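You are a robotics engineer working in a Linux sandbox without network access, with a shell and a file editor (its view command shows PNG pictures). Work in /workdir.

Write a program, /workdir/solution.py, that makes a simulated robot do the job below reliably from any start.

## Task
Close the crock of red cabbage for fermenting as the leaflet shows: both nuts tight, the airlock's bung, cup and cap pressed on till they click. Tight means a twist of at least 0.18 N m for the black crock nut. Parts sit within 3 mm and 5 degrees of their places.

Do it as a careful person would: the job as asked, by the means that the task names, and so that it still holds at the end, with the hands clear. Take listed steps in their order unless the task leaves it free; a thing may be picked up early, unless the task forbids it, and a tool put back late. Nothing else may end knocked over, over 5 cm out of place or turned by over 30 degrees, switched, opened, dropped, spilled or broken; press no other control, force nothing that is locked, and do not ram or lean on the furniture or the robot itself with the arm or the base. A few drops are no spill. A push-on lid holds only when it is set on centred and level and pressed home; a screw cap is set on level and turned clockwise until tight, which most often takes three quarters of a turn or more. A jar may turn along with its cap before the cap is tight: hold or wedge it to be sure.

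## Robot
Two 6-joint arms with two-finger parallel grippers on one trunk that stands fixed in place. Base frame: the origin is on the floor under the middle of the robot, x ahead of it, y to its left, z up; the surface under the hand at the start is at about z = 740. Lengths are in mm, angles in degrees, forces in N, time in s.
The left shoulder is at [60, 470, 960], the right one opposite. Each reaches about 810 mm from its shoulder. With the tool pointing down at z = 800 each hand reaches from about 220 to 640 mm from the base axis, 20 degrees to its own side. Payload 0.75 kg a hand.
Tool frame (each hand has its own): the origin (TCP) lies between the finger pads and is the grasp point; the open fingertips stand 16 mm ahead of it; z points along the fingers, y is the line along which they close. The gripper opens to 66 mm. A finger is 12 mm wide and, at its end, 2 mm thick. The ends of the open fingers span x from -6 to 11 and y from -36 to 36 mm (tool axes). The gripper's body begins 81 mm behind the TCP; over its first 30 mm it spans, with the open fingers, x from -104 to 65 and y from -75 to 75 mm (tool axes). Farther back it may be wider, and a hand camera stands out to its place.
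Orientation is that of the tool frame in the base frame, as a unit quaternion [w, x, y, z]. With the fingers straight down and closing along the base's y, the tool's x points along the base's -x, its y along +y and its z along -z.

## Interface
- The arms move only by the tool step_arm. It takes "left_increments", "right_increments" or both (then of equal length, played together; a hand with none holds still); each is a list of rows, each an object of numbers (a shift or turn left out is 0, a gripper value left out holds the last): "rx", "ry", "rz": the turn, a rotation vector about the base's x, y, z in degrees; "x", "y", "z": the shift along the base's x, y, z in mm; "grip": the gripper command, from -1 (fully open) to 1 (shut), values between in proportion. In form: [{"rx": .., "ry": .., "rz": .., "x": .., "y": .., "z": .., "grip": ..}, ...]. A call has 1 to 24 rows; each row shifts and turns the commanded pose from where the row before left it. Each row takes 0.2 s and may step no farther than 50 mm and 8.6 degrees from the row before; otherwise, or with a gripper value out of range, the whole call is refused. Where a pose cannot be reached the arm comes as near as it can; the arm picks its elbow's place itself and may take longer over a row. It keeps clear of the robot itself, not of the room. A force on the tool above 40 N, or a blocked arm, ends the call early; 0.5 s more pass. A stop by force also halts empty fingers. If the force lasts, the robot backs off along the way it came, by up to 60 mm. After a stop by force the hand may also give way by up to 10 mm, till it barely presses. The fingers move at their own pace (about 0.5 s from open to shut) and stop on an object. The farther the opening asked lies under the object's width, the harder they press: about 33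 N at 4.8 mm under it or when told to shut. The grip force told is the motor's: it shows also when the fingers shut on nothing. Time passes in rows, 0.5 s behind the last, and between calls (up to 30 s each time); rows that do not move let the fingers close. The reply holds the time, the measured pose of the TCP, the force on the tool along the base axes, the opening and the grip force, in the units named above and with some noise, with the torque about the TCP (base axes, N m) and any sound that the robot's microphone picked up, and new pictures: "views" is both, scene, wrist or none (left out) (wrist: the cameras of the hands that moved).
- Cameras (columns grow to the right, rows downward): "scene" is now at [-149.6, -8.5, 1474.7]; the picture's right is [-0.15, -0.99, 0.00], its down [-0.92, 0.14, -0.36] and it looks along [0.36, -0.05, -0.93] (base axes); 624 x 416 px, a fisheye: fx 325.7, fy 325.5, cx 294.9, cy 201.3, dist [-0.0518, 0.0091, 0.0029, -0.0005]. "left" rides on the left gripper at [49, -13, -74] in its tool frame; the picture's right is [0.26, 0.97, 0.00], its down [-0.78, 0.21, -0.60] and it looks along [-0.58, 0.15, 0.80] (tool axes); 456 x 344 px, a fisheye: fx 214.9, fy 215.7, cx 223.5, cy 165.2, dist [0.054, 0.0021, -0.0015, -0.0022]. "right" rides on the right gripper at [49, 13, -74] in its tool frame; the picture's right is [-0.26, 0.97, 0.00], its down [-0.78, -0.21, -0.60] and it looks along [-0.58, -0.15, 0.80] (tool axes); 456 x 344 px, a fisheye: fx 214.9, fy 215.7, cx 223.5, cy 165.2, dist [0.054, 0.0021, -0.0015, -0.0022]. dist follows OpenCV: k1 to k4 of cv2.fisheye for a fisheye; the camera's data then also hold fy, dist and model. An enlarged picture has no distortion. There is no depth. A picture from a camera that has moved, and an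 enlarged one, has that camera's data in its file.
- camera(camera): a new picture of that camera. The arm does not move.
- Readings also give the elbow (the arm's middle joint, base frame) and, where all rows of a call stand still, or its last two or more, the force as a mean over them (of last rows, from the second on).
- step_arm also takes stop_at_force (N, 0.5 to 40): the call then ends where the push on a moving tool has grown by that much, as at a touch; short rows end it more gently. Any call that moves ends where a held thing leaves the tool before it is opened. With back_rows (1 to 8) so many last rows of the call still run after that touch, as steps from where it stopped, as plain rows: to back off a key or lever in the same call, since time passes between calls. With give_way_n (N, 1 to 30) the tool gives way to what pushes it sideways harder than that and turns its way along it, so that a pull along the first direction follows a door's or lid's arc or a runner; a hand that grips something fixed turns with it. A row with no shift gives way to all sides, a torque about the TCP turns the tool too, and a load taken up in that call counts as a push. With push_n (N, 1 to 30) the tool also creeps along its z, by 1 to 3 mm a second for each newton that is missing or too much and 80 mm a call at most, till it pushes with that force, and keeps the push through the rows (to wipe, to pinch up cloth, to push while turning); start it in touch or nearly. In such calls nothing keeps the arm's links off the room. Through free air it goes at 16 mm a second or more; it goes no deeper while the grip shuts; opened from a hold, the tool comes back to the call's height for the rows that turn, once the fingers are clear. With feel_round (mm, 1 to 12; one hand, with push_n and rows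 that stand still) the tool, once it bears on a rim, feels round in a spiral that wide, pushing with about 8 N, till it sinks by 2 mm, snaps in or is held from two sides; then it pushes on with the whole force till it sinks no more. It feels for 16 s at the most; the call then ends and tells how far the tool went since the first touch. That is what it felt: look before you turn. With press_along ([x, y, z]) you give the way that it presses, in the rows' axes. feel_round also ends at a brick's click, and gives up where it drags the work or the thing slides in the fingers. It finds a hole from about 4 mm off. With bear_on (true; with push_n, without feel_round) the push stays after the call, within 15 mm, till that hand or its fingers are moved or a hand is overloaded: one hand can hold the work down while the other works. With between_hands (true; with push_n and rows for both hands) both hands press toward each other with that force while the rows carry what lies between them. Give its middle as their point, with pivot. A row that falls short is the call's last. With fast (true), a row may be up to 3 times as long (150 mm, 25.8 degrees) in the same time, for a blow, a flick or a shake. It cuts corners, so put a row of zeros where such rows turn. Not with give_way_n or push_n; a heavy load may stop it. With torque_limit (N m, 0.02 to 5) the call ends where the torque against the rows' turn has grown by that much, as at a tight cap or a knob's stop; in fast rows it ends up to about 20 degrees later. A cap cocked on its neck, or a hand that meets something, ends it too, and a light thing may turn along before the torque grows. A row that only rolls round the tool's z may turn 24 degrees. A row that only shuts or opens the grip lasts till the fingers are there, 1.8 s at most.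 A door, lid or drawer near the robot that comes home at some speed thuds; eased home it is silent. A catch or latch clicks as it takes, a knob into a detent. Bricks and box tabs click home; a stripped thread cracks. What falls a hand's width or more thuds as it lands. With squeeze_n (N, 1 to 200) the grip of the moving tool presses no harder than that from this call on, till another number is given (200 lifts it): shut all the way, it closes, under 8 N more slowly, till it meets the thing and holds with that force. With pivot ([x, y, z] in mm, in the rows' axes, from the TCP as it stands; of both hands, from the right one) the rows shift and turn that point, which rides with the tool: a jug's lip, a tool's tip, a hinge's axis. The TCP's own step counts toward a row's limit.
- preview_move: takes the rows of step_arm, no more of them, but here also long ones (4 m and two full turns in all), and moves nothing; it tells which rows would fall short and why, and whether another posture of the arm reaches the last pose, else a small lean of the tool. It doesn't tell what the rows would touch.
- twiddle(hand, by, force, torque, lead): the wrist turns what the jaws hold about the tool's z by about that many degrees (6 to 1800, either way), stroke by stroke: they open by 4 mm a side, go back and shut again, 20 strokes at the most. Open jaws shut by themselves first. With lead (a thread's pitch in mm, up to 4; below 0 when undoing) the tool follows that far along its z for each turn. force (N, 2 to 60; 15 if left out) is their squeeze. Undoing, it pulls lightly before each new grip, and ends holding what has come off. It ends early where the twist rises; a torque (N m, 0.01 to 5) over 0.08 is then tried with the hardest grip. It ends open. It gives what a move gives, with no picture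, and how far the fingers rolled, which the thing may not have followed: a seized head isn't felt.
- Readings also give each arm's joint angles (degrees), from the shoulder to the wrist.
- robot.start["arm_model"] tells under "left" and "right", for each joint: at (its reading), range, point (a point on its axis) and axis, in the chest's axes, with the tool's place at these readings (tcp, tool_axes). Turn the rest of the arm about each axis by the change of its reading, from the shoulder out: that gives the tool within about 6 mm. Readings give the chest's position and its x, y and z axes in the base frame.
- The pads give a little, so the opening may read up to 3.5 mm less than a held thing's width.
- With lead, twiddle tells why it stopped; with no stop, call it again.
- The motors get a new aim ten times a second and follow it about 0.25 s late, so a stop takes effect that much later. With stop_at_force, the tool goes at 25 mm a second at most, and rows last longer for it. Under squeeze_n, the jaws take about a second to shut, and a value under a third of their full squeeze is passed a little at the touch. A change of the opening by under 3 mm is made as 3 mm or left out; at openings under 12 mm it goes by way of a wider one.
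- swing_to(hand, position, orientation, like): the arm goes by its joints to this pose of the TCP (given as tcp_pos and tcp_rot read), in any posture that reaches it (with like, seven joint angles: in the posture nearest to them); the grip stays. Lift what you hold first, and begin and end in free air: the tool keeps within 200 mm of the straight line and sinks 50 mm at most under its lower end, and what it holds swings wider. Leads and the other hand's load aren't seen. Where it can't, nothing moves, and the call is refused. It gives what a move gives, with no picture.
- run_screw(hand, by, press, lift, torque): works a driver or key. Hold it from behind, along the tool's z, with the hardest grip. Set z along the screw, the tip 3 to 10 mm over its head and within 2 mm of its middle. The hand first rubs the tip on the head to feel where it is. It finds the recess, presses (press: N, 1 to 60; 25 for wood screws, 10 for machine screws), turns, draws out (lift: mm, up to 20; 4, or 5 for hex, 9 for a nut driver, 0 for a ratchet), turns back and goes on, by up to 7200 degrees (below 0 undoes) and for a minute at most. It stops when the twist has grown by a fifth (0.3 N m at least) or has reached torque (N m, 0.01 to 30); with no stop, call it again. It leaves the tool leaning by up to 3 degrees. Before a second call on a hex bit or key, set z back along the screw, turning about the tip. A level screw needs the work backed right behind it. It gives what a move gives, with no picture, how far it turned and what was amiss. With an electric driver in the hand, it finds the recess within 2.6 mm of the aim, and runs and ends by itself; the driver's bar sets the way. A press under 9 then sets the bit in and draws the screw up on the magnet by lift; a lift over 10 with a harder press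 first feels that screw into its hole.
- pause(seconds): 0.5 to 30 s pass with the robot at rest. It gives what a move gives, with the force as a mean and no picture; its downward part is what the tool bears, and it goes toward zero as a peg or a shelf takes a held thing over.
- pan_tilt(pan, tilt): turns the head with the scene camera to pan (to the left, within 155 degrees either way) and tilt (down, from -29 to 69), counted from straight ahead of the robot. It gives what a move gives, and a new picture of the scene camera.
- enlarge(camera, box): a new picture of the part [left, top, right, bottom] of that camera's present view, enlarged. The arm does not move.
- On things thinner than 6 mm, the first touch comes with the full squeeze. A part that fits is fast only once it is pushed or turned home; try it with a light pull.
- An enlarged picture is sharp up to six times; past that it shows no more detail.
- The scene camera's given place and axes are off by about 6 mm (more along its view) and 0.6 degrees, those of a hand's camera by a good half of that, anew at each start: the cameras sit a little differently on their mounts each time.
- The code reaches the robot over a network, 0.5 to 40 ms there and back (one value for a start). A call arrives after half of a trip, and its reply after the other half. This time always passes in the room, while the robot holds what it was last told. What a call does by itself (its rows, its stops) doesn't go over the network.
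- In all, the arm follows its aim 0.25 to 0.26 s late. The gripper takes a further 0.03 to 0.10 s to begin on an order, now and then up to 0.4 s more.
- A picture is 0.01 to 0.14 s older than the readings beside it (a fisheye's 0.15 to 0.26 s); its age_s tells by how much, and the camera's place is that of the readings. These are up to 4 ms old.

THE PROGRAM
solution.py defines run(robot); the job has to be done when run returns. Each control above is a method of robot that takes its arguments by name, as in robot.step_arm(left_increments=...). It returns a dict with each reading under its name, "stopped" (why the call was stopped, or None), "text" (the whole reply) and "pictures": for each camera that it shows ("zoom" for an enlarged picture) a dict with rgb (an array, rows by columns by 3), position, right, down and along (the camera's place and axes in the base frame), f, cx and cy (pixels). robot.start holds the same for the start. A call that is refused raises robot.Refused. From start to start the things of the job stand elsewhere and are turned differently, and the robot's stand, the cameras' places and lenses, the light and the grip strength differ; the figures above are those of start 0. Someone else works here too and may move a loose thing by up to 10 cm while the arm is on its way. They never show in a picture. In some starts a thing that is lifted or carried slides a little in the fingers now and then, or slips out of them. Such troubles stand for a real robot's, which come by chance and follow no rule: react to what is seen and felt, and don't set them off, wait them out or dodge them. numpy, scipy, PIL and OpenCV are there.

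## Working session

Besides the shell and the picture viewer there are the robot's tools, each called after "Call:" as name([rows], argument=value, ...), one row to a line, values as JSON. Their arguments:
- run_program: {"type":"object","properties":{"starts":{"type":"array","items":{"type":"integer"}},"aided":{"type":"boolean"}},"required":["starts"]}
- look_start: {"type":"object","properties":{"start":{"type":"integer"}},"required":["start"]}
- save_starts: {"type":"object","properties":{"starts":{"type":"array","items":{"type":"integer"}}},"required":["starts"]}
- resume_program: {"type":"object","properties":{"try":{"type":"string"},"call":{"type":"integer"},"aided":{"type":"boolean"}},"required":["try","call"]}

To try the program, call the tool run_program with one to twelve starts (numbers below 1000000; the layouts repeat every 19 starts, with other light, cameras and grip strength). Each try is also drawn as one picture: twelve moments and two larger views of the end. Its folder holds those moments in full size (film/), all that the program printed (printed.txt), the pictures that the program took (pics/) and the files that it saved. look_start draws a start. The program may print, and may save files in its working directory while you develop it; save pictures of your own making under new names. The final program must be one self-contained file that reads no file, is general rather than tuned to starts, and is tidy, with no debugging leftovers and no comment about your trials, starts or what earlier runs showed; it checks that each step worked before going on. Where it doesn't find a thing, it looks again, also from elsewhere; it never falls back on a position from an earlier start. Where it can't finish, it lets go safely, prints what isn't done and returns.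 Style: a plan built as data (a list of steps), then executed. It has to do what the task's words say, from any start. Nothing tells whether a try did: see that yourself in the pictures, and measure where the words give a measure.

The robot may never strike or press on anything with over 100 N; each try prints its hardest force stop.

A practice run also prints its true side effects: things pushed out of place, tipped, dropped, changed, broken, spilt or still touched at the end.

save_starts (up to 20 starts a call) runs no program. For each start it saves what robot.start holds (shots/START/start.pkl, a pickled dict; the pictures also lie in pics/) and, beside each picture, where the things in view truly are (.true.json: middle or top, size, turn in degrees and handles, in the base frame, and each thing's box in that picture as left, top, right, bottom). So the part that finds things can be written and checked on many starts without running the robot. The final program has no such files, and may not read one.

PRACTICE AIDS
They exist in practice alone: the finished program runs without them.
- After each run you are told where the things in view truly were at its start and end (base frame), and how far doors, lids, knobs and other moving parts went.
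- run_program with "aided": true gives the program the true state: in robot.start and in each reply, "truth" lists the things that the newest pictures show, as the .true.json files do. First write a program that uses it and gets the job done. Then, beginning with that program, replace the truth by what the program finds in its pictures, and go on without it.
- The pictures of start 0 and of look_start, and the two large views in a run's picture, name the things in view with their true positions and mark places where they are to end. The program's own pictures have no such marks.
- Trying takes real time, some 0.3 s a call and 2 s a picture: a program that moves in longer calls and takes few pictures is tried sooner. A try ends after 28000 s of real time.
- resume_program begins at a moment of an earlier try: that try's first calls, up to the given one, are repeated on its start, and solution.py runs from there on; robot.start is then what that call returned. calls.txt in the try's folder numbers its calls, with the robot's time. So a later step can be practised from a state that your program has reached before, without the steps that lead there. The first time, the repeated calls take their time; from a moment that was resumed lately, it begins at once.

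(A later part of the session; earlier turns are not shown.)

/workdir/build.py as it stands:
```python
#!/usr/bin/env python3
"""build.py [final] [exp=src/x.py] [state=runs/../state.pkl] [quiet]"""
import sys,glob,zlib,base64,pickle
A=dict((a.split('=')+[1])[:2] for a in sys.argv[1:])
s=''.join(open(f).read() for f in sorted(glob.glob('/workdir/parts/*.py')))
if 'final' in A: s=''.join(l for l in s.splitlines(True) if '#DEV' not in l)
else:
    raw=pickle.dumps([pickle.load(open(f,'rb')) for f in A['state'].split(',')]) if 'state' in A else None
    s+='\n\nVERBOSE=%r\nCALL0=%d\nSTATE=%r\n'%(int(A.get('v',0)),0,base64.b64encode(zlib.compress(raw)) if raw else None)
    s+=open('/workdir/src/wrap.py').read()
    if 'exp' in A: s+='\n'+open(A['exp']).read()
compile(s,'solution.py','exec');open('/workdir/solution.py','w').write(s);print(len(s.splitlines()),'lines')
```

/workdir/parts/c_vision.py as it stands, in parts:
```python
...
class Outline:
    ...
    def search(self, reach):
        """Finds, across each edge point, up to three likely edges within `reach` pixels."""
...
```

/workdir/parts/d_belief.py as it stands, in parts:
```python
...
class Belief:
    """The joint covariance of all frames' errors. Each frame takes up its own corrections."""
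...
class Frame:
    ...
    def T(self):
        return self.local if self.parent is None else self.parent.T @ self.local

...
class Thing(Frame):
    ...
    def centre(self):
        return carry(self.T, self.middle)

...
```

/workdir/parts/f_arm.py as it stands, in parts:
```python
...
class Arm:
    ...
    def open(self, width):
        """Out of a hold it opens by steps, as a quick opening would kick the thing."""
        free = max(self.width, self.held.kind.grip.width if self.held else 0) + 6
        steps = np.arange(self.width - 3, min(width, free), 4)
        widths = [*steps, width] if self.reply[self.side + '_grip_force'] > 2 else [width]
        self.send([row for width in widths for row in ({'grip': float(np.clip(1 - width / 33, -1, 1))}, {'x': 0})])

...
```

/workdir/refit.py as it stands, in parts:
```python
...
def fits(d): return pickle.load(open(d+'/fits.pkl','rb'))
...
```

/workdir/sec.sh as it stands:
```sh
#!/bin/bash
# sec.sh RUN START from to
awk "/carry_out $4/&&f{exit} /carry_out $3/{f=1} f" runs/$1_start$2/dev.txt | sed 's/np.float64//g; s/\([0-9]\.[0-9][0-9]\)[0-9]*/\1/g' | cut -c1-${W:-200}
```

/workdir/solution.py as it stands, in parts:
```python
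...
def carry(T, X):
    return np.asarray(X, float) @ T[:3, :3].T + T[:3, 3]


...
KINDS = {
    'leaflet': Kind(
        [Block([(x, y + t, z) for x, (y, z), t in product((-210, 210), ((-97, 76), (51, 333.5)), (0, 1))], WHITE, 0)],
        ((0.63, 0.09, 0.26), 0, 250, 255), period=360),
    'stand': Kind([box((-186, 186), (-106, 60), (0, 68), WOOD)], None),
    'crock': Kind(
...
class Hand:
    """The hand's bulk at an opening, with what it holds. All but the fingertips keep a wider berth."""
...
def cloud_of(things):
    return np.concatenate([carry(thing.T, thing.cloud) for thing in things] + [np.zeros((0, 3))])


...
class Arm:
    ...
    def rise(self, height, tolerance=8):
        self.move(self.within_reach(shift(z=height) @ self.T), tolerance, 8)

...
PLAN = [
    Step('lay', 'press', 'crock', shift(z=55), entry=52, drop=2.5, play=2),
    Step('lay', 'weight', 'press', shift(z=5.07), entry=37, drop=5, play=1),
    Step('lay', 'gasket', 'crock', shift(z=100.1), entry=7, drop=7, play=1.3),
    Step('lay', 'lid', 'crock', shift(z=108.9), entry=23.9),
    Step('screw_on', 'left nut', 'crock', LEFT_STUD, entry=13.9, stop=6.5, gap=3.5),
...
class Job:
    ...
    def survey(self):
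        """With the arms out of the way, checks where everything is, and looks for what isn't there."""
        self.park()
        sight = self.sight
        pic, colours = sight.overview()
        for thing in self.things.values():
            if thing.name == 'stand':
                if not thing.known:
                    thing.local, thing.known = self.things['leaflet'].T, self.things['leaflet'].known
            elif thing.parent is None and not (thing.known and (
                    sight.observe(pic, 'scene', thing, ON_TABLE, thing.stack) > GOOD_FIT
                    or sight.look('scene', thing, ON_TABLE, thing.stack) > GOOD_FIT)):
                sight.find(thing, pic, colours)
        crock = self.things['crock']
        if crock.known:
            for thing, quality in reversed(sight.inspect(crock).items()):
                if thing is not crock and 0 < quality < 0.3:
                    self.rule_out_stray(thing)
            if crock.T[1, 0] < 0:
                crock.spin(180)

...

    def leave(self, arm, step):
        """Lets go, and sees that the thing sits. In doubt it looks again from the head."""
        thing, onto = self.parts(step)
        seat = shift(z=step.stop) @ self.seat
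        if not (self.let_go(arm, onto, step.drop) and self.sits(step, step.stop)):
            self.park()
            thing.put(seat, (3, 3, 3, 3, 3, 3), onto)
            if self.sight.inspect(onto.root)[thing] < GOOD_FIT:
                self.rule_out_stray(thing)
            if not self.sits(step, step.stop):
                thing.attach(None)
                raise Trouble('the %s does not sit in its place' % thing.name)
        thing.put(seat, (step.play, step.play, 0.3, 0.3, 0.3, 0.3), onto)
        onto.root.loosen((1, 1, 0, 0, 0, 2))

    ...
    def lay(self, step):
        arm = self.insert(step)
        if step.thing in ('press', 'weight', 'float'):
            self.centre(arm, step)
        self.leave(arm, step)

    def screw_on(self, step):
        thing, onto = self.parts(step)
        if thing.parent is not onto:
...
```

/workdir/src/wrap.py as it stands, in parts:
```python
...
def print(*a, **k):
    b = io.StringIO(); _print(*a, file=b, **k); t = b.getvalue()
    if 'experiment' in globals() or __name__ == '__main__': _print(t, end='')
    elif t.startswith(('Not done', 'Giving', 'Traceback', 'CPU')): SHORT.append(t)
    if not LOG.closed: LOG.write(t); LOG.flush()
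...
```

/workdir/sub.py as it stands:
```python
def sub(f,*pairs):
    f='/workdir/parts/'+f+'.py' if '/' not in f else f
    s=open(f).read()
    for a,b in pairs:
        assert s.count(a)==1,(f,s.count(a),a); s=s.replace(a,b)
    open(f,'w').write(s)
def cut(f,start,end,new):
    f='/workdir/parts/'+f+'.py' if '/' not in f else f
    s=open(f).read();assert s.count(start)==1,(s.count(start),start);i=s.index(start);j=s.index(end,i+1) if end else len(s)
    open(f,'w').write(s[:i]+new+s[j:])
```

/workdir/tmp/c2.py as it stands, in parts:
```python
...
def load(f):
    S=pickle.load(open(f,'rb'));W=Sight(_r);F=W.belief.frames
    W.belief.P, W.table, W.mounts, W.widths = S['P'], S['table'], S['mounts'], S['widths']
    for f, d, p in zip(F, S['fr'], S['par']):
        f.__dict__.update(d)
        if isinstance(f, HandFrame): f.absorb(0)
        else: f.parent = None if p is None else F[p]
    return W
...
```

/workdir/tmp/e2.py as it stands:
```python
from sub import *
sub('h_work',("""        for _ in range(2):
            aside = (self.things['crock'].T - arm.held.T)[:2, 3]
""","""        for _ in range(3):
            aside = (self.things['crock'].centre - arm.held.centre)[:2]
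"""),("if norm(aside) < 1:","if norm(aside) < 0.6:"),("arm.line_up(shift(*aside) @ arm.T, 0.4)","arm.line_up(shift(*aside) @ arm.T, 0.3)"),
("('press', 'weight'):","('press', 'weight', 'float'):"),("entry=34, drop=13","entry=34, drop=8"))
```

```bash
cd /workdir && cat > tmp/cb.py <<'E'
import pickle,glob,sys,re,numpy as np
np.set_printoptions(precision=1,suppress=True,linewidth=220,sign=' ',floatmode='fixed')
A=[]
for d in sorted(glob.glob('/workdir/runs/%s_*'%sys.argv[1])):
    L=pickle.load(open(d+'/log.pkl','rb')); txt=open(d+'/dev.txt').read(); F=pickle.load(open(d+'/fits.pkl','rb'))
    def c(upto,k): return np.array([t for l in L if l[0]<=upto for t in l[3].get('truth') or [] if t['name'].endswith(k)][-1]['centre'])
    def bel(upto,k,h):
        f=[f for f in F if f['n']<=upto][-1]['snap']['things']; return (f[k][0][:3,3]+h*f[k][0][:3,2]-f['crock'][0][:3,3]-[0,0,66.3])
    try:
        m=re.search(r'>> (\d+) carry_out cap',txt)
        e=re.search(r'>> (\d+) (carry_out crock|withdraw)',txt[m.end():]); sec=txt[m.end():m.end()+e.start()] if e else txt[m.end():]
        before,after=sec[:sec.rindex('  press ')],sec[sec.rindex('  press '):]
    except Exception as x: continue
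    ch=[int(x) for x in re.findall(r'>> (\d+) check',after)]; ch0=[int(x) for x in re.findall(r'>> (\d+) check',before)]
    if not ch: continue
    k='cabbage crock'; row=[]
    n=ch0[-2]+4; row+=[bel(n,'cap',10.5)-c(n,'cap')+c(n,k),bel(n,'cup',31)-c(n,'cup')+c(n,k)]
    for n in (ch[0]+4,ch[-1]+4,9999):
        t=c(n,'cap')-c(n,k); row+=[bel(n,'cap',10.5)-t,(bel(n,'cup',62.8)-t)[:2]]
    A.append(np.concatenate(row))
    if len(sys.argv)>2: print(d[-4:],re.findall(r'check (\w+)',after)[0][0],*row)
print('errors: cap above, cup | clicked: cap, cup top | centred: cap, cup top | end: cap, cup top')
cut=lambda v:np.split(v,[3,6,9,11,14,16,19])
print('mean  ',*cut(np.mean(A,0))); print('std   ',*cut(np.std(A,0)))
E
python3 tmp/cb.py 056 v; python3 tmp/cb.py '05[12]'; sed -n 1,80p parts/d_belief.py
```

```text
1072 l [ 1.0 -1.0  1.0] [ 1.5 -0.2  0.3] [ 1.0 -1.1  0.5] [ 1.2 -1.2] [ 1.0 -1.1  0.5] [ 1.2 -1.2] [ 1.5 -1.0 -0.1] [ 1.3 -0.9]
1073 l [ 1.4 -1.0  1.1] [ 0.6 -0.6  0.2] [ 1.0 -0.9  0.2] [ 0.8 -0.8] [ 1.6 -0.9  0.3] [ 1.7 -0.8] [ 1.8 -1.4 -0.0] [ 1.7 -1.5]
1077 l [ 0.9 -0.6  0.8] [-0.3 -0.6  0.5] [-0.8 -1.1  0.6] [-0.8 -1.3] [ 0.2 -0.7  0.5] [ 0.1 -0.4] [-0.3  0.5  0.3] [-0.4  0.3]
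1080 r [ 1.9  0.4  0.3] [ 1.1  0.6  0.1] [ 0.9  1.4  0.4] [ 1.1  1.9] [ 1.1  0.9  0.1] [ 1.1  0.8] [ 1.5  0.6 -0.1] [ 1.3  0.8]
1081 r [ 1.0  0.1  0.9] [ 0.7 -1.1  0.4] [ 1.7 -0.2  0.3] [ 1.5 -0.4] [ 2.1  0.7  1.1] [ 2.8  1.6] [ 2.2  1.6  0.2] [ 2.0  1.6]
errors: cap above, cup | clicked: cap, cup top | centred: cap, cup top | end: cap, cup top
mean   [ 1.2 -0.4  0.8] [ 0.7 -0.4  0.3] [ 0.7 -0.4  0.4] [ 0.7 -0.4] [ 1.2 -0.2  0.5] [ 1.4 -0.0] [ 1.3  0.1  0.1] [ 1.2  0.0]
std    [ 0.4  0.6  0.3] [ 0.6  0.6  0.1] [ 0.8  1.0  0.1] [ 0.8  1.2] [ 0.6  0.8  0.3] [ 0.9  1.0] [ 0.8  1.1  0.1] [ 0.9  1.1]
errors: cap above, cup | clicked: cap, cup top | centred: cap, cup top | end: cap, cup top
mean   [ 1.4  0.1  0.8] [ 0.9  0.1  0.1] [ 1.0  0.1  0.4] [ 1.1  0.1] [ 1.1  0.3  0.4] [ 1.3  0.4] [ 1.5  0.2 -0.4] [ 1.4  0.2]
std    [ 0.7  0.4  0.7] [ 0.5  0.4  0.2] [ 0.6  0.5  0.3] [ 0.4  0.7] [ 0.6  0.4  0.3] [ 0.5  0.5] [ 0.7  0.6  0.3] [ 0.8  0.6]
# ---------------------------------------------------------------- What is believed, and how surely

class Belief:
    """The joint covariance of all frames' errors. Each frame takes up its own corrections."""

    def __init__(self):
        self.P, self.frames = np.zeros((0, 0)), []

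    def enter(self, frame, sigma):
        frame.belief, frame.index = self, len(self.P) + np.arange(len(sigma))
        self.P = np.pad(self.P, (0, len(sigma)))
        self.P[frame.index, frame.index] = np.square(sigma)
        self.frames.append(frame)

    def fade(self, index, kept, added):
        self.P[index] *= kept
        self.P[:, index] *= kept
        self.P[np.ix_(index, index)] += added

    def correct(self, H, S, y, info):
        """Takes in that H x, of covariance S, is best put at y, given news of the weight `info`."""
        cross = self.P @ H.T
        step = cross @ np.linalg.solve(S, y)
        self.P -= cross @ info @ np.linalg.solve(np.eye(6) + S @ info, cross.T)
        self.P = (self.P + self.P.T) / 2
        for frame in self.frames:
            frame.absorb(step[frame.index])


class Frame:
    """A pose on a parent frame, or in the room."""

    def __init__(self, belief, local, sigma, parent=None):
        self.local, self.parent = local, parent
        belief.enter(self, sigma)

    @property
    def T(self):
        return self.local if self.parent is None else self.parent.T @ self.local

    def absorb(self, step):
        self.local = self.local @ nudge(step)

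    def jacobian(self):
        J = np.zeros((6, len(self.belief.P)))
        J[:, self.index] = np.eye(6)
        return J if self.parent is None else J + passed_on(self.local) @ self.parent.jacobian()

    def seen_from(self, other):
        """This frame's pose in the other, and how that hangs on the errors."""
        if other is None:
            return self.T, self.jacobian()
        local = inv(other.T) @ self.T
        return local, self.jacobian() - passed_on(local) @ other.jacobian()

    def attach(self, parent):
        self.local, J = self.seen_from(parent)
        self.parent, P = parent, self.belief.P
        P[self.index] = J @ P
        P[:, self.index] = P @ J.T

    def spin(self, yaw):
        """Turns the frame about its own z axis, along with its errors."""
        self.local, P = self.local @ turn('z', yaw), self.belief.P
        P[self.index] = passed_on(turn('z', yaw)) @ P[self.index]
        P[:, self.index] = P[:, self.index] @ passed_on(turn('z', yaw)).T

    def doubt(self, sigma):
        """The covariance, in this frame's axes, of shifts and turns with these spreads about the base's axes."""
        R = np.kron(np.eye(2), self.T[:3, :3])
        return R.T @ np.diag(np.square(sigma)) @ R

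    def loosen(self, sigma):
        self.belief.fade(self.index, 1, self.doubt(sigma))

    def put(self, local, sigma, parent=None):
        self.local, self.parent = local, parent
        self.belief.fade(self.index, 0, self.doubt(sigma))
```

```bash
cd /workdir && cat > tmp/cb2.py <<'E'
import pickle,glob,sys,re,numpy as np
np.set_printoptions(precision=2,suppress=True,linewidth=220,sign=' ',floatmode='fixed')
A={}
for d in sorted(glob.glob('/workdir/runs/%s_*'%sys.argv[1])):
    L=pickle.load(open(d+'/log.pkl','rb')); txt=open(d+'/dev.txt').read(); F=pickle.load(open(d+'/fits.pkl','rb'))
    if 'Giving' in txt: continue
    def c(upto,k): return np.array([t for l in L if l[0]<=upto for t in l[3].get('truth') or [] if t['name'].endswith(k)][-1]['centre'])
    for name,h in dict(press=21,weight=12,gasket=4.3,lid=14,bung=12,cup=31,float=19,cap=10.5).items():
        m=[x for x in re.finditer(r'>> (\d+) check (\w+) '+name,txt)]
        if not m: continue
        n=int(m[-1][1])+4
        f=[f for f in F if f['n']<=n][-1]['snap']['things']; C=f['crock'][0]; X=f[name][0][:3,3]+h*f[name][0][:3,2]
        t=c(n,name)-c(n,'cabbage crock')
        A.setdefault(name,[]).append(np.r_[(X-C[:3,3]-t)[:2],X[2]-C[2,3]-66.3-t[2],np.degrees(C[:2,2]),np.degrees(f[name][0][:2,2]),C[:3,3]+[0,0,66.3]-c(n,'cabbage crock')])
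for k,v in A.items():
    v=np.array(v); print('%-7s'%k,len(v),'err',np.median(v,0)[:3],v.mean(0)[:2],'sd',v.std(0)[:2],'crock tilt',v.mean(0)[3:5],'own tilt',v.mean(0)[5:7],'crock err',v.mean(0)[7:])
E
python3 tmp/cb2.py '05[126]'; grep -n "ON_TABLE =\|IN_HAND =\|ON_TABLE,\ IN_HAND" parts/*.py; sed -n 1,100p parts/e_sight.py
```

```text
press   23 err [ 0.04 -0.23  1.36] [ 0.05 -0.15] sd [ 0.42  0.57] crock tilt [ 0.05  0.03] own tilt [-0.22  0.24] crock err [ 0.44  2.23  0.26]
weight  23 err [-0.16  0.02  0.10] [-0.23  0.02] sd [ 0.37  0.34] crock tilt [ 0.07  0.03] own tilt [ 0.01 -0.04] crock err [ 0.12  2.11  0.25]
gasket  29 err [ 0.55 -0.20  6.80] [ 0.61 -0.03] sd [ 0.70  0.77] crock tilt [ 0.08  0.05] own tilt [ 0.04  0.02] crock err [ 0.50  1.97  0.22]
lid     29 err [ 0.09  0.00 -0.06] [-0.08  0.03] sd [ 0.72  0.51] crock tilt [ 0.09  0.05] own tilt [-0.10 -0.14] crock err [ 0.27  1.57  0.19]
bung    29 err [ 0.60 -0.07 -0.33] [ 0.56 -0.02] sd [ 0.73  0.60] crock tilt [ 0.17  0.06] own tilt [-0.47  0.26] crock err [-0.35  1.60  0.04]
cup     29 err [ 0.61 -0.26  0.29] [ 0.47 -0.09] sd [ 0.54  0.68] crock tilt [ 0.19  0.06] own tilt [-0.63  0.00] crock err [-0.42  1.54  0.02]
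float   29 err [ 0.61  0.06  1.37] [ 0.66  0.07] sd [ 0.66  0.47] crock tilt [ 0.20  0.05] own tilt [-0.00 -0.04] crock err [-0.48  1.56 -0.00]
cap     29 err [ 1.16  0.17  0.32] [ 1.09  0.22] sd [ 0.63  0.60] crock tilt [ 0.20  0.04] own tilt [-0.48 -0.20] crock err [-0.46  1.51 -0.03]
parts/e_sight.py:4:ON_TABLE = (4, 4, 0.2, 0.1, 0.1, 3)
parts/e_sight.py:6:IN_HAND = (1.5, 1.5, 1.5, 3, 3, 3)
# ---------------------------------------------------------------- Looking

GOOD_FIT, SURE_FIT = 0.42, 0.5
ON_TABLE = (4, 4, 0.2, 0.1, 0.1, 3)
PROPPED = (3, 3, 2, 3, 3, 3)
IN_HAND = (1.5, 1.5, 1.5, 3, 3, 3)
Find = namedtuple('Find', 'merit T sigma H S fit')
COLOUR_SPREAD = np.array([0.35, 0.12, 0.11])


class Sight:
    """Keeps the belief up to date from the three cameras."""

    def __init__(self, robot):
        self.robot, self.belief, self.lenses = robot, Belief(), robot.start['pictures']
        self.hands, self.cameras, self.mounts, self.widths = {}, {}, {}, {}
        for side in SIDES:
            self.hands[side] = hand = HandFrame(self.belief, side, tool_pose(robot.start, side))
            self.mounts[side] = inv(hand.read) @ camera_pose(self.lenses[side])
            self.cameras[side] = Frame(self.belief, self.mounts[side], (2.5, 2.5, 4.5, 0.3, 0.3, 0.3), hand)
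            self.widths[side] = robot.start[side + '_gripper_width']
        self.cameras['scene'] = Frame(self.belief, camera_pose(self.lenses['scene']), (4, 4, 8, 0.5, 0.5, 0.5))
        self.things = {name: Thing(self.belief, name, kind) for label, kind in KINDS.items()
                       for name in (('left nut', 'right nut') if label == 'nut' else (label,))}
        self.table, self.sounds, self.enough = None, [], GOOD_FIT

    def ask(self, control, **arguments):
        """Calls the robot, and takes in the sounds and readings of its reply."""
        try:
            reply = getattr(self.robot, control)(**arguments)
        except self.robot.Refused as refusal:
            raise Trouble('%s is refused: %s' % (control, refusal))
        self.sounds += re.findall('[a-z]+', str(reply.get('heard', '')))
        for side, hand in self.hands.items():
            if side + '_tcp_pos' in reply:
                hand.take_reading(tool_pose(reply, side))
                self.widths[side] = reply[side + '_gripper_width']
        return reply

    def known(self, *but):
        return [thing for thing in self.things.values() if thing.known and thing not in but]

    def picture(self, camera, X, margin=6):
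        """An enlarged picture round the points X, or None if they are out of view."""
        lens, X = self.lenses[camera], carry(inv(self.cameras[camera].T), X)
        size = np.array(np.shape(lens['rgb'])[1::-1])
        X = X[X[:, 2] > 0.5 * norm(X, axis=1)]
        if not len(X):
            return None
        uv = fisheye_pixel(lens, X)
        half = np.maximum(np.ptp(uv, axis=0) / 2 + margin, max(size[0] / 11, 42 * lens['f'] / norm(X.mean(0))))
        middle = (uv.min(0) + uv.max(0)) / 2
        low, high = np.maximum(middle - half, 0), np.minimum(middle + half, size)
        if (high - low).min() < 30:
            return None
        reply = self.ask('enlarge', camera=camera, box=[int(v) for v in (*low, *high)])
        pic = Picture(reply['pictures']['zoom'], camera)
        if camera in SIDES:
            self.hands[camera].take_reading(pic.T @ inv(self.mounts[camera]))
        return pic

    def in_the_way(self, camera, thing, company):
        """The shapes, with their poses in the camera, that lie before or behind the thing, farthest first."""
        back = inv(self.cameras[camera].T)
        bodies = [(other.kind.shape, back @ other.T, other.middle, other.radius)
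                  for other in self.known(thing, *company)]
        for side, hand in self.hands.items():
            bodies.append((fingers(self.widths[side] - 0.5), back @ hand.T, (0, 0, -35), 90))
            if side != camera:
                bodies.append((HAND_BODY, back @ hand.T, (0, 0, -130), 130))
                bodies.append(([FOREARM], back @ hand.chain(hand.read)[2], (150, 0, 0), 160))
        at = carry(back, thing.centre)
        reach = max(norm(other.centre - thing.centre) + other.radius for other in [thing, *company]) + 15

        def width(X, radius):
            return np.degrees(np.arcsin(radius / norm(X))) if norm(X) > radius else 180
        bodies.sort(key=lambda body: -norm(carry(body[1], body[2])))
        return [(shape, where) for shape, where, middle, radius in bodies for X in [carry(where, middle)]
                if angle(X, at) < width(X, radius) + width(at, reach)]

    def sighting(self, camera, thing):
        """The thing's pose in the camera, its Jacobian, and its covariance with what any one picture gets wrong."""
        where, H = thing.seen_from(self.cameras[camera])
        eye, size = inv(where)[:3, 3], thing.radius
        blur = np.diag([0.1 ** 2 + (norm(eye) / 3000) ** 2] * 3 + [0.1 ** 2 + (8 / size) ** 2] * 3)
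        blur[:3, :3] += np.outer(eye, eye) * (0.002 + 0.1 / size) ** 2
        return where, H, H @ self.belief.P @ H.T + blur

    def observe(self, pic, camera, thing, doubt=None, company=()):
        """Fits the thing, as one with its company, in the picture, and believes a good fit. Gives its quality.

        The thing may have moved by `doubt` or by three times that, but only a clearly better fit proves it.
        """
        if pic is None:
            return 0.
        where, H, S = self.sighting(camera, thing)
        if any(other.root is not thing.root for other in company):
            S += np.eye(6)
        shape, others = thing.shape(company), self.in_the_way(camera, thing, company)
        fit, moved = fit_shape(pic, shape, where, S, others), np.zeros(6)grep: warning: stray \ before white space
```

```bash
cd /workdir && cp old/parts_055/*.py parts/ && sed -n 131,142p parts/d_belief.py && cat > tmp/e3.py <<'E'
from sub import *
sub('h_work',("""        for _ in range(2):
            aside = (self.things['crock'].T - arm.held.T)[:2, 3]
""","""        crock = self.things['crock']
        for _ in range(2):
            off_axis = carry(inv(crock.T), arm.held.centre)[:2]
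            aside = -crock.T[:2, :2] @ off_axis
"""),("if norm(aside) < 1:","if norm(aside) < 0.9:"),
("""    def leave(self, arm, step):
""","""    def clear_rim(self, arm, step):
        \"\"\"Sees that the fingertips are above what takes the thing: opened inside, they would take hold of it.\"\"\"
        gap = carry(arm.T, Hand(arm.width).corners)[:, 2].min() - cloud_of([self.things[step.onto]])[:, 2].max()
        print('  rim gap', gap) #DEV
        if gap < 0.5:
            arm.rise(5 - gap, 2)
            print('  rim gap then', carry(arm.T, Hand(arm.width).corners)[:, 2].min() - cloud_of([self.things[step.onto]])[:, 2].max()) #DEV

    def leave(self, arm, step):
"""),
("""            self.centre(arm, step)
        self.leave(arm, step)
""","""            self.centre(arm, step)
        elif step.thing == 'float':
            self.clear_rim(arm, step)
        self.leave(arm, step)
"""))
E
./py tmp/e3.py
cat > src/x_air.py <<'E'
PLAN[:] = [s._replace(drop=6) if s.thing == 'float' else s for s in PLAN if s.thing in ('gasket', 'lid', 'bung', 'cup', 'float', 'cap', 'crock')]
E
python3 build.py exp=src/x_air.py; ./py -c "
import solution as S
t=S.Thing(S.Belief(),'cup',S.KINDS['cup']); print(t.cloud[:,2].max(), t.middle)
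for k in ('press','weight','cap'): print(S.Thing(S.Belief(),k,S.KINDS[k]).middle)"
```

```text
class Thing(Frame):
    def __init__(self, belief, name, kind):
        super().__init__(belief, np.eye(4), np.zeros(6))
        self.name, self.kind, self.known, self.missed, self.tried = name, kind, False, [], []
        step = np.clip(max(np.abs(body.v).max() for body in kind.shape) / 16, 4, 20)
        self.cloud = np.concatenate([body.points(step) for body in kind.shape if body.solid])
        self.middle = np.array([0, 0, self.cloud[:, 2].max() / 2])
        self.radius = norm(self.cloud - self.middle, axis=1).max()
        self.overhang = 150 if name == 'leaflet' else 12
        self.lying = next((tilt for tilt in kind.rests if tilt % 180), 0)

    @property
2119 lines
62.0 [ 0.  0. 31.]
[ 0.  0. 21.]
[ 0.  0. 12.]
[ 0.   0.  10.5]
```

Call:
run_program(starts=[1071,1074,1076,1078,1079,1080,1081,1082], aided=true)

```text
start 1071: the program ran to its end; ended at 587 s after 561 calls; force stops 0; side effects: none; picture: runs/057_start1071/film.png
truly, at the start (base frame, mm): red cabbage crock middle [525.0, 20.0, 806.0], turned -90.0 degrees; cabbage press middle [376.0, 275.0, 761.0], turned -85.0 degrees; crock weight middle [380.0, 93.0, 752.0], turned -82.0 degrees; crock gasket middle [547.0, 261.0, 744.0], turned 90.0 degrees; crock lid middle [542.0, -216.0, 754.0], turned 1.0 degrees; airlock float middle [408.0, -61.0, 759.0], turned 178.0 degrees; black crock nut middle [293.0, 174.0, 749.0], turned -82.0 degrees; black crock nut middle [403.0, 159.0, 749.0], turned 155.0 degrees; airlock bung middle [374.0, 12.0, 752.0], turned 138.0 degrees; airlock cup middle [383.0, -134.0, 776.0], turned -90.0 degrees; airlock cap middle [342.0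, -241.0, 750.0], turned -128.0 degrees; airlock holder middle [383.0, -134.0, 750.0], turned -90.0 degrees
truly, at the end (base frame, mm): red cabbage crock middle [525.0, 20.0, 806.0], turned -90.0 degrees; cabbage press middle [376.0, 275.0, 761.0], turned -85.0 degrees; crock weight middle [380.0, 93.0, 752.0], turned -82.0 degrees; crock gasket middle [524.0, 20.0, 844.0], turned 130.0 degrees; crock lid middle [526.0, 21.0, 863.0], turned 90.0 degrees; airlock float middle [524.0, 22.0, 920.0], turned 163.0 degrees; black crock nut middle [293.0, 174.0, 749.0], turned -82.0 degrees; black crock nut middle [403.0, 159.0, 749.0], turned 155.0 degrees; airlock bung middle [526.0, 21.0, 877.0], turned 97.0 degrees; airlock cup middle [525.0, 21.0, 904.0], turned -80.0 degrees; airlock cap middle [525.0, 21.0, 936.0], turned 163.0 degrees
truly, parts that move: light switch rocker turns from -7 (shut) to 7 (open) degrees: 7 at the start, 7 to 7 on the way, 7 at the end
CPU 56 s

start 1074: the program ran to its end; ended at 615 s after 583 calls; force stops 1, the hardest at 40 N; side effects: none; picture: runs/057_start1074/film.png
truly, at the start (base frame, mm): red cabbage crock middle [525.0, 70.0, 806.0], turned -90.0 degrees; cabbage press middle [401.0, 327.0, 761.0], turned -90.0 degrees; crock weight middle [390.0, 135.0, 752.0], turned 18.0 degrees; crock gasket middle [558.0, 302.0, 744.0], turned -90.0 degrees; crock lid middle [539.0, -171.0, 754.0], turned -3.0 degrees; airlock float middle [339.0, 56.0, 759.0], turned -28.0 degrees; black crock nut middle [397.0, 218.0, 749.0], turned 72.0 degrees; black crock nut middle [324.0, 230.0, 749.0], turned 89.0 degrees; airlock bung middle [358.0, -10.0, 752.0], turned 147.0 degrees; airlock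 cup middle [301.0, -119.0, 761.0], turned -138.0 degrees; airlock cap middle [359.0, -227.0, 750.0], turned -139.0 degrees; airlock holder middle [349.0, -117.0, 750.0], turned -102.0 degrees; fermenting crock leaflet middle [730.0, 71.0, 943.0], turned -92.0 degrees
truly, at the end (base frame, mm): red cabbage crock middle [525.0, 70.0, 806.0], turned -90.0 degrees; cabbage press middle [401.0, 327.0, 761.0], turned -90.0 degrees; crock weight middle [390.0, 135.0, 752.0], turned 18.0 degrees; crock gasket middle [524.0, 69.0, 844.0], turned -44.0 degrees; crock lid middle [525.0, 69.0, 863.0], turned 90.0 degrees; airlock float middle [526.0, 69.0, 920.0], turned -52.0 degrees; black crock nut middle [397.0, 218.0, 749.0], turned 72.0 degrees; black crock nut middle [324.0, 230.0, 749.0], turned 89.0 degrees; airlock bung middle [525.0, 69.0, 877.0], turned 176.0 degrees; airlock cup middle [524.0, 69.0, 904.0], turned -118.0 degrees; airlock cap middle [524.0, 69.0, 936.0], turned -53.0 degrees
truly, parts that move: light switch rocker turns from -7 (shut) to 7 (open) degrees: 7 at the start, 7 to 7 on the way, 7 at the end
CPU 67 s

start 1076: the program ran to its end; ended at 694 s after 690 calls; force stops 0; side effects: none; picture: runs/057_start1076/film.png
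truly, at the start (base frame, mm): red cabbage crock middle [575.0, -30.0, 806.0], turned -90.0 degrees; cabbage press middle [429.0, 231.0, 761.0], turned -47.0 degrees; crock weight middle [406.0, 80.0, 752.0], turned -99.0 degrees; crock gasket middle [608.0, 202.0, 744.0], turned -90.0 degrees; crock lid middle [598.0, -247.0, 754.0], turned -9.0 degrees; airlock float middle [428.0, -75.0, 759.0], turned 51.0 degrees; black crock nut middle [497.0, 106.0, 749.0], turned -3.0 degrees; black crock nut middle [429.0, 5.0, 749.0], turned 139.0 degrees; airlock bung middle [372.0, -98.0, 752.0], turned -177.0 degrees; airlock cup middle [404.0, -162.0, 776.0], turned -85.0 degrees; airlock cap middle [431.0, -320.0, 750.0], turned 27.0 degrees; airlock holder middle [404.0, -162.0, 750.0], turned -85.0 degrees; fermenting crock leaflet middle [766.0, -35.0, 943.0], turned -90.0 degrees
truly, at the end (base frame, mm): red cabbage crock middle [575.0, -30.0, 806.0], turned -90.0 degrees; cabbage press middle [429.0, 231.0, 761.0], turned -47.0 degrees; crock weight middle [406.0, 80.0, 752.0], turned -99.0 degrees; crock gasket middle [574.0, -29.0, 844.0], turned -74.0 degrees; crock lid middle [575.0, -30.0, 863.0], turned -90.0 degrees; airlock float middle [574.0, -31.0, 920.0], turned 110.0 degrees; black crock nut middle [497.0, 106.0, 749.0], turned -3.0 degrees; black crock nut middle [429.0, 5.0, 749.0], turned 139.0 degrees; airlock bung middle [575.0, -30.0, 877.0], turned -118.0 degrees; airlock cup middle [575.0, -30.0, 904.0], turned -159.0 degrees; airlock cap middle [574.0, -30.0, 936.0], turned -22.0 degrees
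truly, parts that move: light switch rocker turns from -7 (shut) to 7 (open) degrees: 7 at the start, 7 to 7 on the way, 7 at the end
CPU 72 s

start 1078: the program ran to its end; ended at 566 s after 530 calls; force stops 0; side effects: none; picture: runs/057_start1078/film.png
truly, at the start (base frame, mm): red cabbage crock middle [480.0, 145.0, 806.0], turned -90.0 degrees; cabbage press middle [292.0, 427.0, 761.0], turned 167.0 degrees; crock weight middle [325.0, 307.0, 752.0], turned -170.0 degrees; crock gasket middle [483.0, 378.0, 744.0], turned -20.0 degrees; crock lid middle [500.0, -73.0, 754.0], turned 4.0 degrees; airlock float middle [275.0, -111.0, 759.0], turned 36.0 degrees; black crock nut middle [308.0, 153.0, 749.0], turned 103.0 degrees; black crock nut middle [349.0, 225.0, 749.0], turned 68.0 degrees; airlock bung middle [278.0, 77.0, 752.0], turned -99.0 degrees; airlock cup middle [284.0, -6.0, 775.0], turned -152.0 degrees; airlock cap middle [331.0, -108.0, 750.0], turned 175.0 degrees; airlock holder middle [316.0, 2.0, 750.0], turned -98.0 degrees; fermenting crock leaflet middle [679.0, 170.0, 943.0], turned -90.0 degrees
truly, at the end (base frame, mm): red cabbage crock middle [480.0, 144.0, 806.0], turned -90.0 degrees; cabbage press middle [292.0, 427.0, 761.0], turned 167.0 degrees; crock weight middle [325.0, 307.0, 752.0], turned -170.0 degrees; crock gasket middle [479.0, 145.0, 844.0], turned -45.0 degrees; crock lid middle [480.0, 145.0, 863.0], turned -89.0 degrees; airlock float middle [482.0, 145.0, 920.0], turned 125.0 degrees; black crock nut middle [308.0, 153.0, 749.0], turned 103.0 degrees; black crock nut middle [349.0, 225.0, 749.0], turned 68.0 degrees; airlock bung middle [480.0, 145.0, 877.0], turned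 -105.0 degrees; airlock cup middle [480.0, 144.0, 904.0], turned -166.0 degrees; airlock cap middle [480.0, 144.0, 936.0], turned -170.0 degrees
truly, parts that move: light switch rocker turns from -7 (shut) to 7 (open) degrees: 7 at the start, 7 to 7 on the way, 7 at the end
CPU 61 s

start 1079: the program ran to its end; ended at 610 s after 559 calls; force stops 0; side effects: none; picture: runs/057_start1079/film.png
truly, at the start (base frame, mm): red cabbage crock middle [508.0, 39.0, 806.0], turned 103.0 degrees; cabbage press middle [372.0, 269.0, 761.0], turned -85.0 degrees; crock weight middle [356.0, 140.0, 752.0], turned 97.0 degrees; crock gasket middle [550.0, 256.0, 744.0], turned -92.0 degrees; crock lid middle [511.0, -208.0, 754.0], turned -1.0 degrees; airlock float middle [307.0, -63.0, 759.0], turned -28.0 degrees; black crock nut middle [370.0, 58.0, 749.0], turned 89.0 degrees; black crock nut middle [305.0, 45.0, 749.0], turned 86.0 degrees; airlock bung middle [371.0, -48.0, 752.0], turned 25.0 degrees; airlock cup middle [343.0, -166.0, 760.0], turned 45.0 degrees; airlock cap middle [348.0, -300.0, 750.0], turned -116.0 degrees; airlock holder middle [360.0, -122.0, 750.0], turned -89.0 degrees; fermenting crock leaflet middle [729.0, 20.0, 943.0], turned -90.0 degrees
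truly, at the end (base frame, mm): red cabbage crock middle [508.0, 39.0, 806.0], turned 103.0 degrees; cabbage press middle [372.0, 269.0, 761.0], turned -85.0 degrees; crock weight middle [356.0, 140.0, 752.0], turned 97.0 degrees; crock gasket middle [508.0, 40.0, 844.0], turned -57.0 degrees; crock lid middle [509.0, 40.0, 863.0], turned 103.0 degrees; airlock float middle [510.0, 38.0, 920.0], turned 36.0 degrees; black crock nut middle [370.0, 58.0, 749.0], turned 89.0 degrees; black crock nut middle [305.0, 45.0, 749.0], turned 86.0 degrees; airlock bung middle [509.0, 40.0, 877.0], turned -9.0 degrees; airlock cup middle [508.0, 40.0, 904.0], turned -121.0 degrees; airlock cap middle [508.0, 39.0, 936.0], turned 177.0 degrees
truly, parts that move: light switch rocker turns from -7 (shut) to 7 (open) degrees: 7 at the start, 7 to 7 on the way, 7 at the end
CPU 67 s

start 1080: the program ran to its end; ended at 595 s after 560 calls; force stops 0; side effects: none; picture: runs/057_start1080/film.png
truly, at the start (base frame, mm): red cabbage crock middle [483.0, 53.0, 806.0], turned -91.0 degrees; cabbage press middle [346.0, 326.0, 761.0], turned -2.0 degrees; crock weight middle [331.0, 199.0, 752.0], turned -101.0 degrees; crock gasket middle [508.0, 302.0, 744.0], turned -90.0 degrees; crock lid middle [497.0, -149.0, 754.0], turned 0.0 degrees; airlock float middle [433.0, -274.0, 759.0], turned 102.0 degrees; black crock nut middle [324.0, -1.0, 749.0], turned 157.0 degrees; black crock nut middle [265.0, 18.0, 749.0], turned 171.0 degrees; airlock bung middle [327.0, -137.0, 752.0], turned -90.0 degrees; airlock cup middle [311.0, 98.0, 760.0], turned -84.0 degrees; airlock cap middle [297.0, -199.0, 750.0], turned -101.0 degrees; airlock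 holder middle [310.0, -75.0, 750.0], turned -90.0 degrees; fermenting crock leaflet middle [694.0, 76.0, 943.0], turned -89.0 degrees
truly, at the end (base frame, mm): red cabbage crock middle [482.0, 53.0, 806.0], turned -91.0 degrees; cabbage press middle [346.0, 326.0, 761.0], turned -2.0 degrees; crock weight middle [331.0, 199.0, 752.0], turned -101.0 degrees; crock gasket middle [482.0, 53.0, 844.0], turned -42.0 degrees; crock lid middle [482.0, 52.0, 863.0], turned -92.0 degrees; airlock float middle [479.0, 50.0, 921.0], turned 24.0 degrees; black crock nut middle [324.0, -1.0, 749.0], turned 157.0 degrees; black crock nut middle [265.0, 18.0, 749.0], turned 171.0 degrees; airlock bung middle [482.0, 52.0, 878.0], turned -45.0 degrees; airlock cup middle [481.0, 52.0, 905.0], turned 72.0 degrees; airlock cap middle [480.0, 51.0, 936.0], turned -179.0 degrees
truly, parts that move: light switch rocker turns from -7 (shut) to 7 (open) degrees: 7 at the start, 7 to 7 on the way, 7 at the end
CPU 49 s

start 1081: the program ran to its end; ended at 569 s after 575 calls; force stops 0; side effects: none; picture: runs/057_start1081/film.png
truly, at the start (base frame, mm): red cabbage crock middle [477.0, 95.0, 806.0], turned -89.0 degrees; cabbage press middle [346.0, 312.0, 761.0], turned -101.0 degrees; crock weight middle [321.0, 139.0, 752.0], turned -16.0 degrees; crock gasket middle [521.0, 306.0, 744.0], turned -100.0 degrees; crock lid middle [513.0, -171.0, 754.0], turned 5.0 degrees; airlock float middle [448.0, -43.0, 759.0], turned -178.0 degrees; black crock nut middle [318.0, 67.0, 749.0], turned -63.0 degrees; black crock nut middle [265.0, 74.0, 749.0], turned 177.0 degrees; airlock bung middle [315.0, -10.0, 752.0], turned -105.0 degrees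; airlock cup middle [308.0, -94.0, 776.0], turned -70.0 degrees; airlock cap middle [345.0, -203.0, 750.0], turned -125.0 degrees; airlock holder middle [308.0, -94.0, 750.0], turned -70.0 degrees; fermenting crock leaflet middle [685.0, 64.0, 943.0], turned -89.0 degrees
truly, at the end (base frame, mm): red cabbage crock middle [477.0, 95.0, 806.0], turned -89.0 degrees; cabbage press middle [346.0, 312.0, 761.0], turned -101.0 degrees; crock weight middle [321.0, 139.0, 752.0], turned -16.0 degrees; crock gasket middle [476.0, 95.0, 844.0], turned -66.0 degrees; crock lid middle [476.0, 94.0, 863.0], turned 91.0 degrees; airlock float middle [473.0, 93.0, 920.0], turned 142.0 degrees; black crock nut middle [318.0, 67.0, 749.0], turned -63.0 degrees; black crock nut middle [265.0, 74.0, 749.0], turned 177.0 degrees; airlock bung middle [476.0, 94.0, 877.0], turned -72.0 degrees; airlock cup middle [475.0, 94.0, 904.0], turned -51.0 degrees; airlock cap middle [475.0, 93.0, 936.0], turned 159.0 degrees
truly, parts that move: light switch rocker turns from -7 (shut) to 7 (open) degrees: 7 at the start, 7 to 7 on the way, 7 at the end
CPU 57 s

start 1082: the program ran to its end; ended at 563 s after 552 calls; force stops 0; side effects: none; picture: runs/057_start1082/film.png
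truly, at the start (base frame, mm): red cabbage crock middle [522.0, 6.0, 806.0], turned -89.0 degrees; cabbage press middle [368.0, 311.0, 761.0], turned 119.0 degrees; crock weight middle [327.0, 156.0, 752.0], turned 173.0 degrees; crock gasket middle [558.0, 252.0, 744.0], turned -90.0 degrees; crock lid middle [547.0, -226.0, 754.0], turned 2.0 degrees; airlock float middle [391.0, -197.0, 759.0], turned -87.0 degrees; black crock nut middle [359.0, 90.0, 749.0], turned 173.0 degrees; black crock nut middle [325.0, 17.0, 749.0], turned -82.0 degrees; airlock bung middle [400.0, -42.0, 752.0], turned 111.0 degrees; airlock cup middle [318.0, -56.0, 760.0], turned -143.0 degrees; airlock cap middle [342.0, -270.0, 750.0], turned 166.0 degrees; airlock holder middle [360.0, -125.0, 750.0], turned -90.0 degrees; fermenting crock leaflet middle [732.0, 17.0, 943.0], turned -88.0 degrees
truly, at the end (base frame, mm): red cabbage crock middle [522.0, 6.0, 806.0], turned -88.0 degrees; cabbage press middle [368.0, 311.0, 761.0], turned 119.0 degrees; crock weight middle [327.0, 156.0, 752.0], turned 173.0 degrees; crock gasket middle [520.0, 5.0, 844.0], turned -162.0 degrees; crock lid middle [522.0, 7.0, 863.0], turned 92.0 degrees; airlock float middle [520.0, 5.0, 921.0], turned -12.0 degrees; black crock nut middle [359.0, 90.0, 749.0], turned 173.0 degrees; black crock nut middle [325.0, 17.0, 749.0], turned -82.0 degrees; airlock bung middle [522.0, 7.0, 878.0], turned 90.0 degrees; airlock cup middle [521.0, 6.0, 905.0], turned -153.0 degrees; airlock cap middle [520.0, 6.0, 936.0], turned -93.0 degrees
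truly, parts that move: light switch rocker turns from -7 (shut) to 7 (open) degrees: 7 at the start, 7 to 7 on the way, 7 at the end
CPU 50 s
```

```bash
cd /workdir; grep -h "rim gap" runs/057_*/dev.txt | cut -c1-22 | tr '\n' ' '; echo; python3 tmp/ln.py 057; for s in 1080 1081; do W=120 ./sec.sh 057 $s cap crock | grep -v "^   v[0-9]\|vs truth" | sed -n '/  press /,$p'; done; grep -B4 -A3 "stopped" runs/057_start1074/dev.txt | cut -c1-170
```

```text
  rim gap -2.251630682   rim gap then 3.10295   rim gap -3.010098836   rim gap then 2.92005   rim gap -0.745336495   rim gap then 2.09223   rim gap -4.345197551   rim gap then 5.64429   rim gap -1.448651488   rim gap then 3.12044   rim gap -4.757897177   rim gap then 5.50706   rim gap -4.607468666   rim gap then 5.91737   rim gap -1.876267771   rim gap then 1.97225 
1071 r 3 [ 0.0  2.0] [-1.0  2.0] [-2.0  2.0] [ 0.1  1.1] [-1.0  0.0] [ 0.5  0.5] [ 0.0  1.0] [ 1.0  1.0] [-1.0  1.0] [-1.0  1.0]
1074 l 1 [-1.0 -2.0] [-1.0 -1.0] [-1.0 -1.0] [ 0.9 -0.5] [-1.0 -1.0] [ 0.9 -0.5] [-1.0 -1.0] [ 0.0 -1.0] [ 2.0 -1.0] [ 2.0  0.0]
1076 r 1 [-1.0 -1.0] [-1.0 -1.0] [-2.0 -1.0] [-0.0 -0.1] [-2.0 -1.0] [-0.0 -0.1] [-1.0  0.0] [ 0.0  0.0] [ 0.0  0.0] [-1.0 -1.0]
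1078 l 1 [ 0.0  0.0] [ 0.0  1.0] [ 0.0  0.0] [ 1.0 -0.2] [ 0.0  0.0] [ 1.0 -0.2] [ 0.0  0.0] [ 0.0  1.0] [ 2.0  0.0] [ 2.0  1.0]
1079 r 1 [ 1.0  1.0] [ 1.0  1.0] [ 1.0  1.0] [ 0.8  0.3] [ 1.0  1.0] [ 0.8  0.3] [ 0.0  0.0] [ 1.0  1.0] [ 2.0 -1.0] [ 2.0 -2.0]
1080 r 3 [-1.0  1.0] [-1.0  0.0] [-3.0 -1.0] [-2.2 -0.4] [-2.0 -2.0] [-1.7 -0.2] [-2.0 -2.0] [ 0.0 -1.0] [-2.0 -1.0] [-2.0 -2.0]
1081 r 3 [ 0.0  1.0] [ 0.0  0.0] [-2.0 -2.0] [-0.8 -1.5] [-2.0 -2.0] [-0.8 -1.3] [-2.0 -2.0] [-1.0 -1.0] [-2.0 -1.0] [-2.0 -1.0]
1082 r 3 [-1.0  0.0] [-1.0 -1.0] [-4.0 -3.0] [-1.5 -1.5] [-1.0 -1.0] [-0.8 -0.9] [-2.0  0.0] [ 0.0  1.0] [-1.0  0.0] [-1.0 -1.0]
cup after cup | after float | cap clicked, bel | centred, bel | end | lid | float-cup before cap, end
mean     [-0.4  0.2] [-0.5  0.1] [-1.6 -0.6] [-0.2 -0.4] [-1.0 -0.8] [-0.0 -0.3] [-1.0 -0.5] [ 0.1  0.1] [ 0.0 -0.4] [-0.1 -0.6]
std      [ 0.7  1.2] [ 0.7  1.1] [ 1.5  1.5] [ 1.1  0.8] [ 1.0  1.0] [ 0.9  0.5] [ 0.9  1.0] [ 0.6  0.9] [ 1.7  0.7] [ 1.7  1.1]
  press 512 [ 1.5   0.36  1.15  1.14 -1.23  0.04] [9.7, 11.2, 6.1] 44.9
  press 513 [ 1.21  0.41  0.48  1.19 -1.08  0.1 ] [7.4, 9.9, 6.7] 44.9
  press 514 [ 0.65 -0.1   0.3   1.08 -0.85  0.08] [4.4, 4.3, 7.5] 44.9
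   [515 step_arm] heard: snap
  press 515 [ 0.27 -0.91  0.11  1.04 -0.71 -0.06] [10.9, 12.5, 11.3] 44.9
  press 516 [-0.01 -1.1   0.13  0.96 -0.63  0.06] [5.5, 6.4, 10.4] 44.9
  press 517 [ 0.08 -1.18 -0.01  0.92 -0.73 -0.15] [11.3, 13.3, 16.1] 44.9
  press 518 [-0.   -1.18 -0.02  0.95 -0.72 -0.25] [7.1, 7.9, 16.6] 44.9
>> 519 check right cap
offset [ 0.08  0.14  0.33  0.03  0.18 -0.34]
  centre [2.41 0.52]
>> 530 check right cap
offset [ 0.43  0.49  0.34  0.25 -0.13 -0.36]
  centre [1.95 0.19]
>> 541 check right cap
offset [ 0.44  0.41  0.22  0.15 -0.12 -0.65]
laid cap [-0.29  0.28 53.03 -1.32 -1.45 14.45] [(0.74), (0.81)]
  press 528 [ 1.13  0.65  1.75  0.98 -0.77 -0.26] [2.2, 2.9, 3.0] 44.8
  press 529 [ 0.48  0.18  1.24  0.7  -0.6   0.23] [1.6, 2.9, 5.2] 44.8
  press 530 [ 0.58  0.08  1.13  0.7  -0.6   0.23] [1.7, 2.0, 7.0] 44.8
   [531 step_arm] heard: snap
  press 531 [ 0.12 -1.12  0.49  0.34 -0.11 -0.25] [0.6, -0.2, 5.7] 44.8
  press 532 [-0.23 -1.25  0.49  0.21 -0.06 -0.04] [4.1, 5.4, 10.8] 44.8
  press 533 [-0.13 -1.35  0.39  0.25 -0.04 -0.14] [1.6, 2.0, 12.0] 44.8
  press 534 [-0.09 -1.13  0.29  0.3  -0.13 -0.16] [7.4, 8.6, 17.5] 44.8
>> 535 check right cap
offset [-0.36 -0.36  0.73 -1.09  0.77 -0.1 ]
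  centre [0.87 1.34]
>> 546 check right cap
offset [-0.33 -0.25  0.59 -1.    0.61 -0.05]
  centre [0.94 1.29]
>> 556 check right cap
offset [-0.23 -0.11  0.53 -0.9   0.57 -0.17]
laid cap [  -0.87    0.4    53.21   -1.98    1.7  -165.34] [(0.78), (0.83)]
  press 273 [-0.36  1.2   1.87  0.4   0.49  0.11] [10.8, -6.3, 27.9] 32.5
  press 274 [-0.36  1.1   1.87  0.4   0.49  0.11] [-1.8, 5.4, 23.6] 32.5
  press 275 [-0.46  1.2   1.87  0.4   0.49  0.11] [8.9, -3.5, 30.4] 32.5
  press 276 [-0.36  1.2   1.87  0.4   0.49  0.11] [1.2, 1.6, 30.9] 32.5
   [277 step_arm] stopped in row 1 (left hand): the force on the tool passed its limit at 40 N (the readings are from after the stop); the commanded pose is now the measu
laid bung [  0.09  -0.59  18.19  -0.61   0.14 -59.77] [np.float64(0.9370001689060672), np.float64(0.9288969499271119)]
>> 283 tamp left bung
   [291 step_arm] heard: snap
```

```bash
cd /workdir && cat > tmp/pr.py <<'E'
import pickle,glob,sys,re,numpy as np
np.set_printoptions(precision=1,suppress=True,linewidth=220,sign=' ',floatmode='fixed')
for name,nxt in (('cup','float'),('cap','crock')):
  A=[]
  for d in sorted(glob.glob('/workdir/runs/%s_*'%sys.argv[1])):
    L=pickle.load(open(d+'/log.pkl','rb')); txt=open(d+'/dev.txt').read()
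    if 'Giving' in txt: continue
    def c(upto,k): return np.array([t for l in L if l[0]<=upto for t in l[3].get('truth') or [] if t['name'].endswith(k)][-1]['centre'][:2])
    m=re.search(r'>> (\d+) carry_out '+name,txt); e=re.search(r'>> (\d+) (carry_out %s|withdraw)'%nxt,txt[m.end():]); sec=txt[m.end():m.end()+e.start()]
    P=re.findall(r'  press (\d+) \[([^\]]*)\] \[([^\]]*)\]',sec)
    if not P: continue
    side=re.findall(r'check (\w+)',sec)[-1]; u=c(9999,'lid')-[60,470 if side=='left' else -470]; u=u/np.linalg.norm(u)
    off=[np.array(p[1].split(),float)[:2]@u for p in P]; f=[np.array(p[2].split(','),float)[:2]@u for p in P]
    n0,n1=int(P[0][0]),int(P[-1][0]); lean=lambda n:(c(n,name)-c(n,'lid'))@u
    A.append([off[0],off[-1],np.mean(f[-3:]),lean(n0-1),lean(n1),lean(n1+1),lean(int(e[1])+6),len(P)])
  A=np.array(A); print(name,len(A),'first off, last off, force, lean: before, pressing, relaxed, end; steps\n',A.mean(0),'\n',A.std(0),'\n corr with end',np.corrcoef(A.T)[6])
E
python3 tmp/pr.py '05[1267]'
```

```text
cup 37 first off, last off, force, lean: before, pressing, relaxed, end; steps
 [ 0.9 -0.4  4.4  0.4 -0.4 -0.3 -0.2 10.4] 
 [ 0.7  0.5  4.2  0.7  0.5  0.5  0.4  1.3] 
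 corr with end [-0.2  0.0 -0.4  0.5  0.7  0.7  1.0  0.1]
cap 37 first off, last off, force, lean: before, pressing, relaxed, end; steps
 [ 0.9 -0.5  4.3  0.3 -1.3 -1.1 -1.0  6.1] 
 [ 0.6  0.5  3.7  1.0  1.3  1.4  1.0  2.0] 
 corr with end [-0.2  0.3 -0.3  0.5  0.8  0.7  1.0 -0.5]
```

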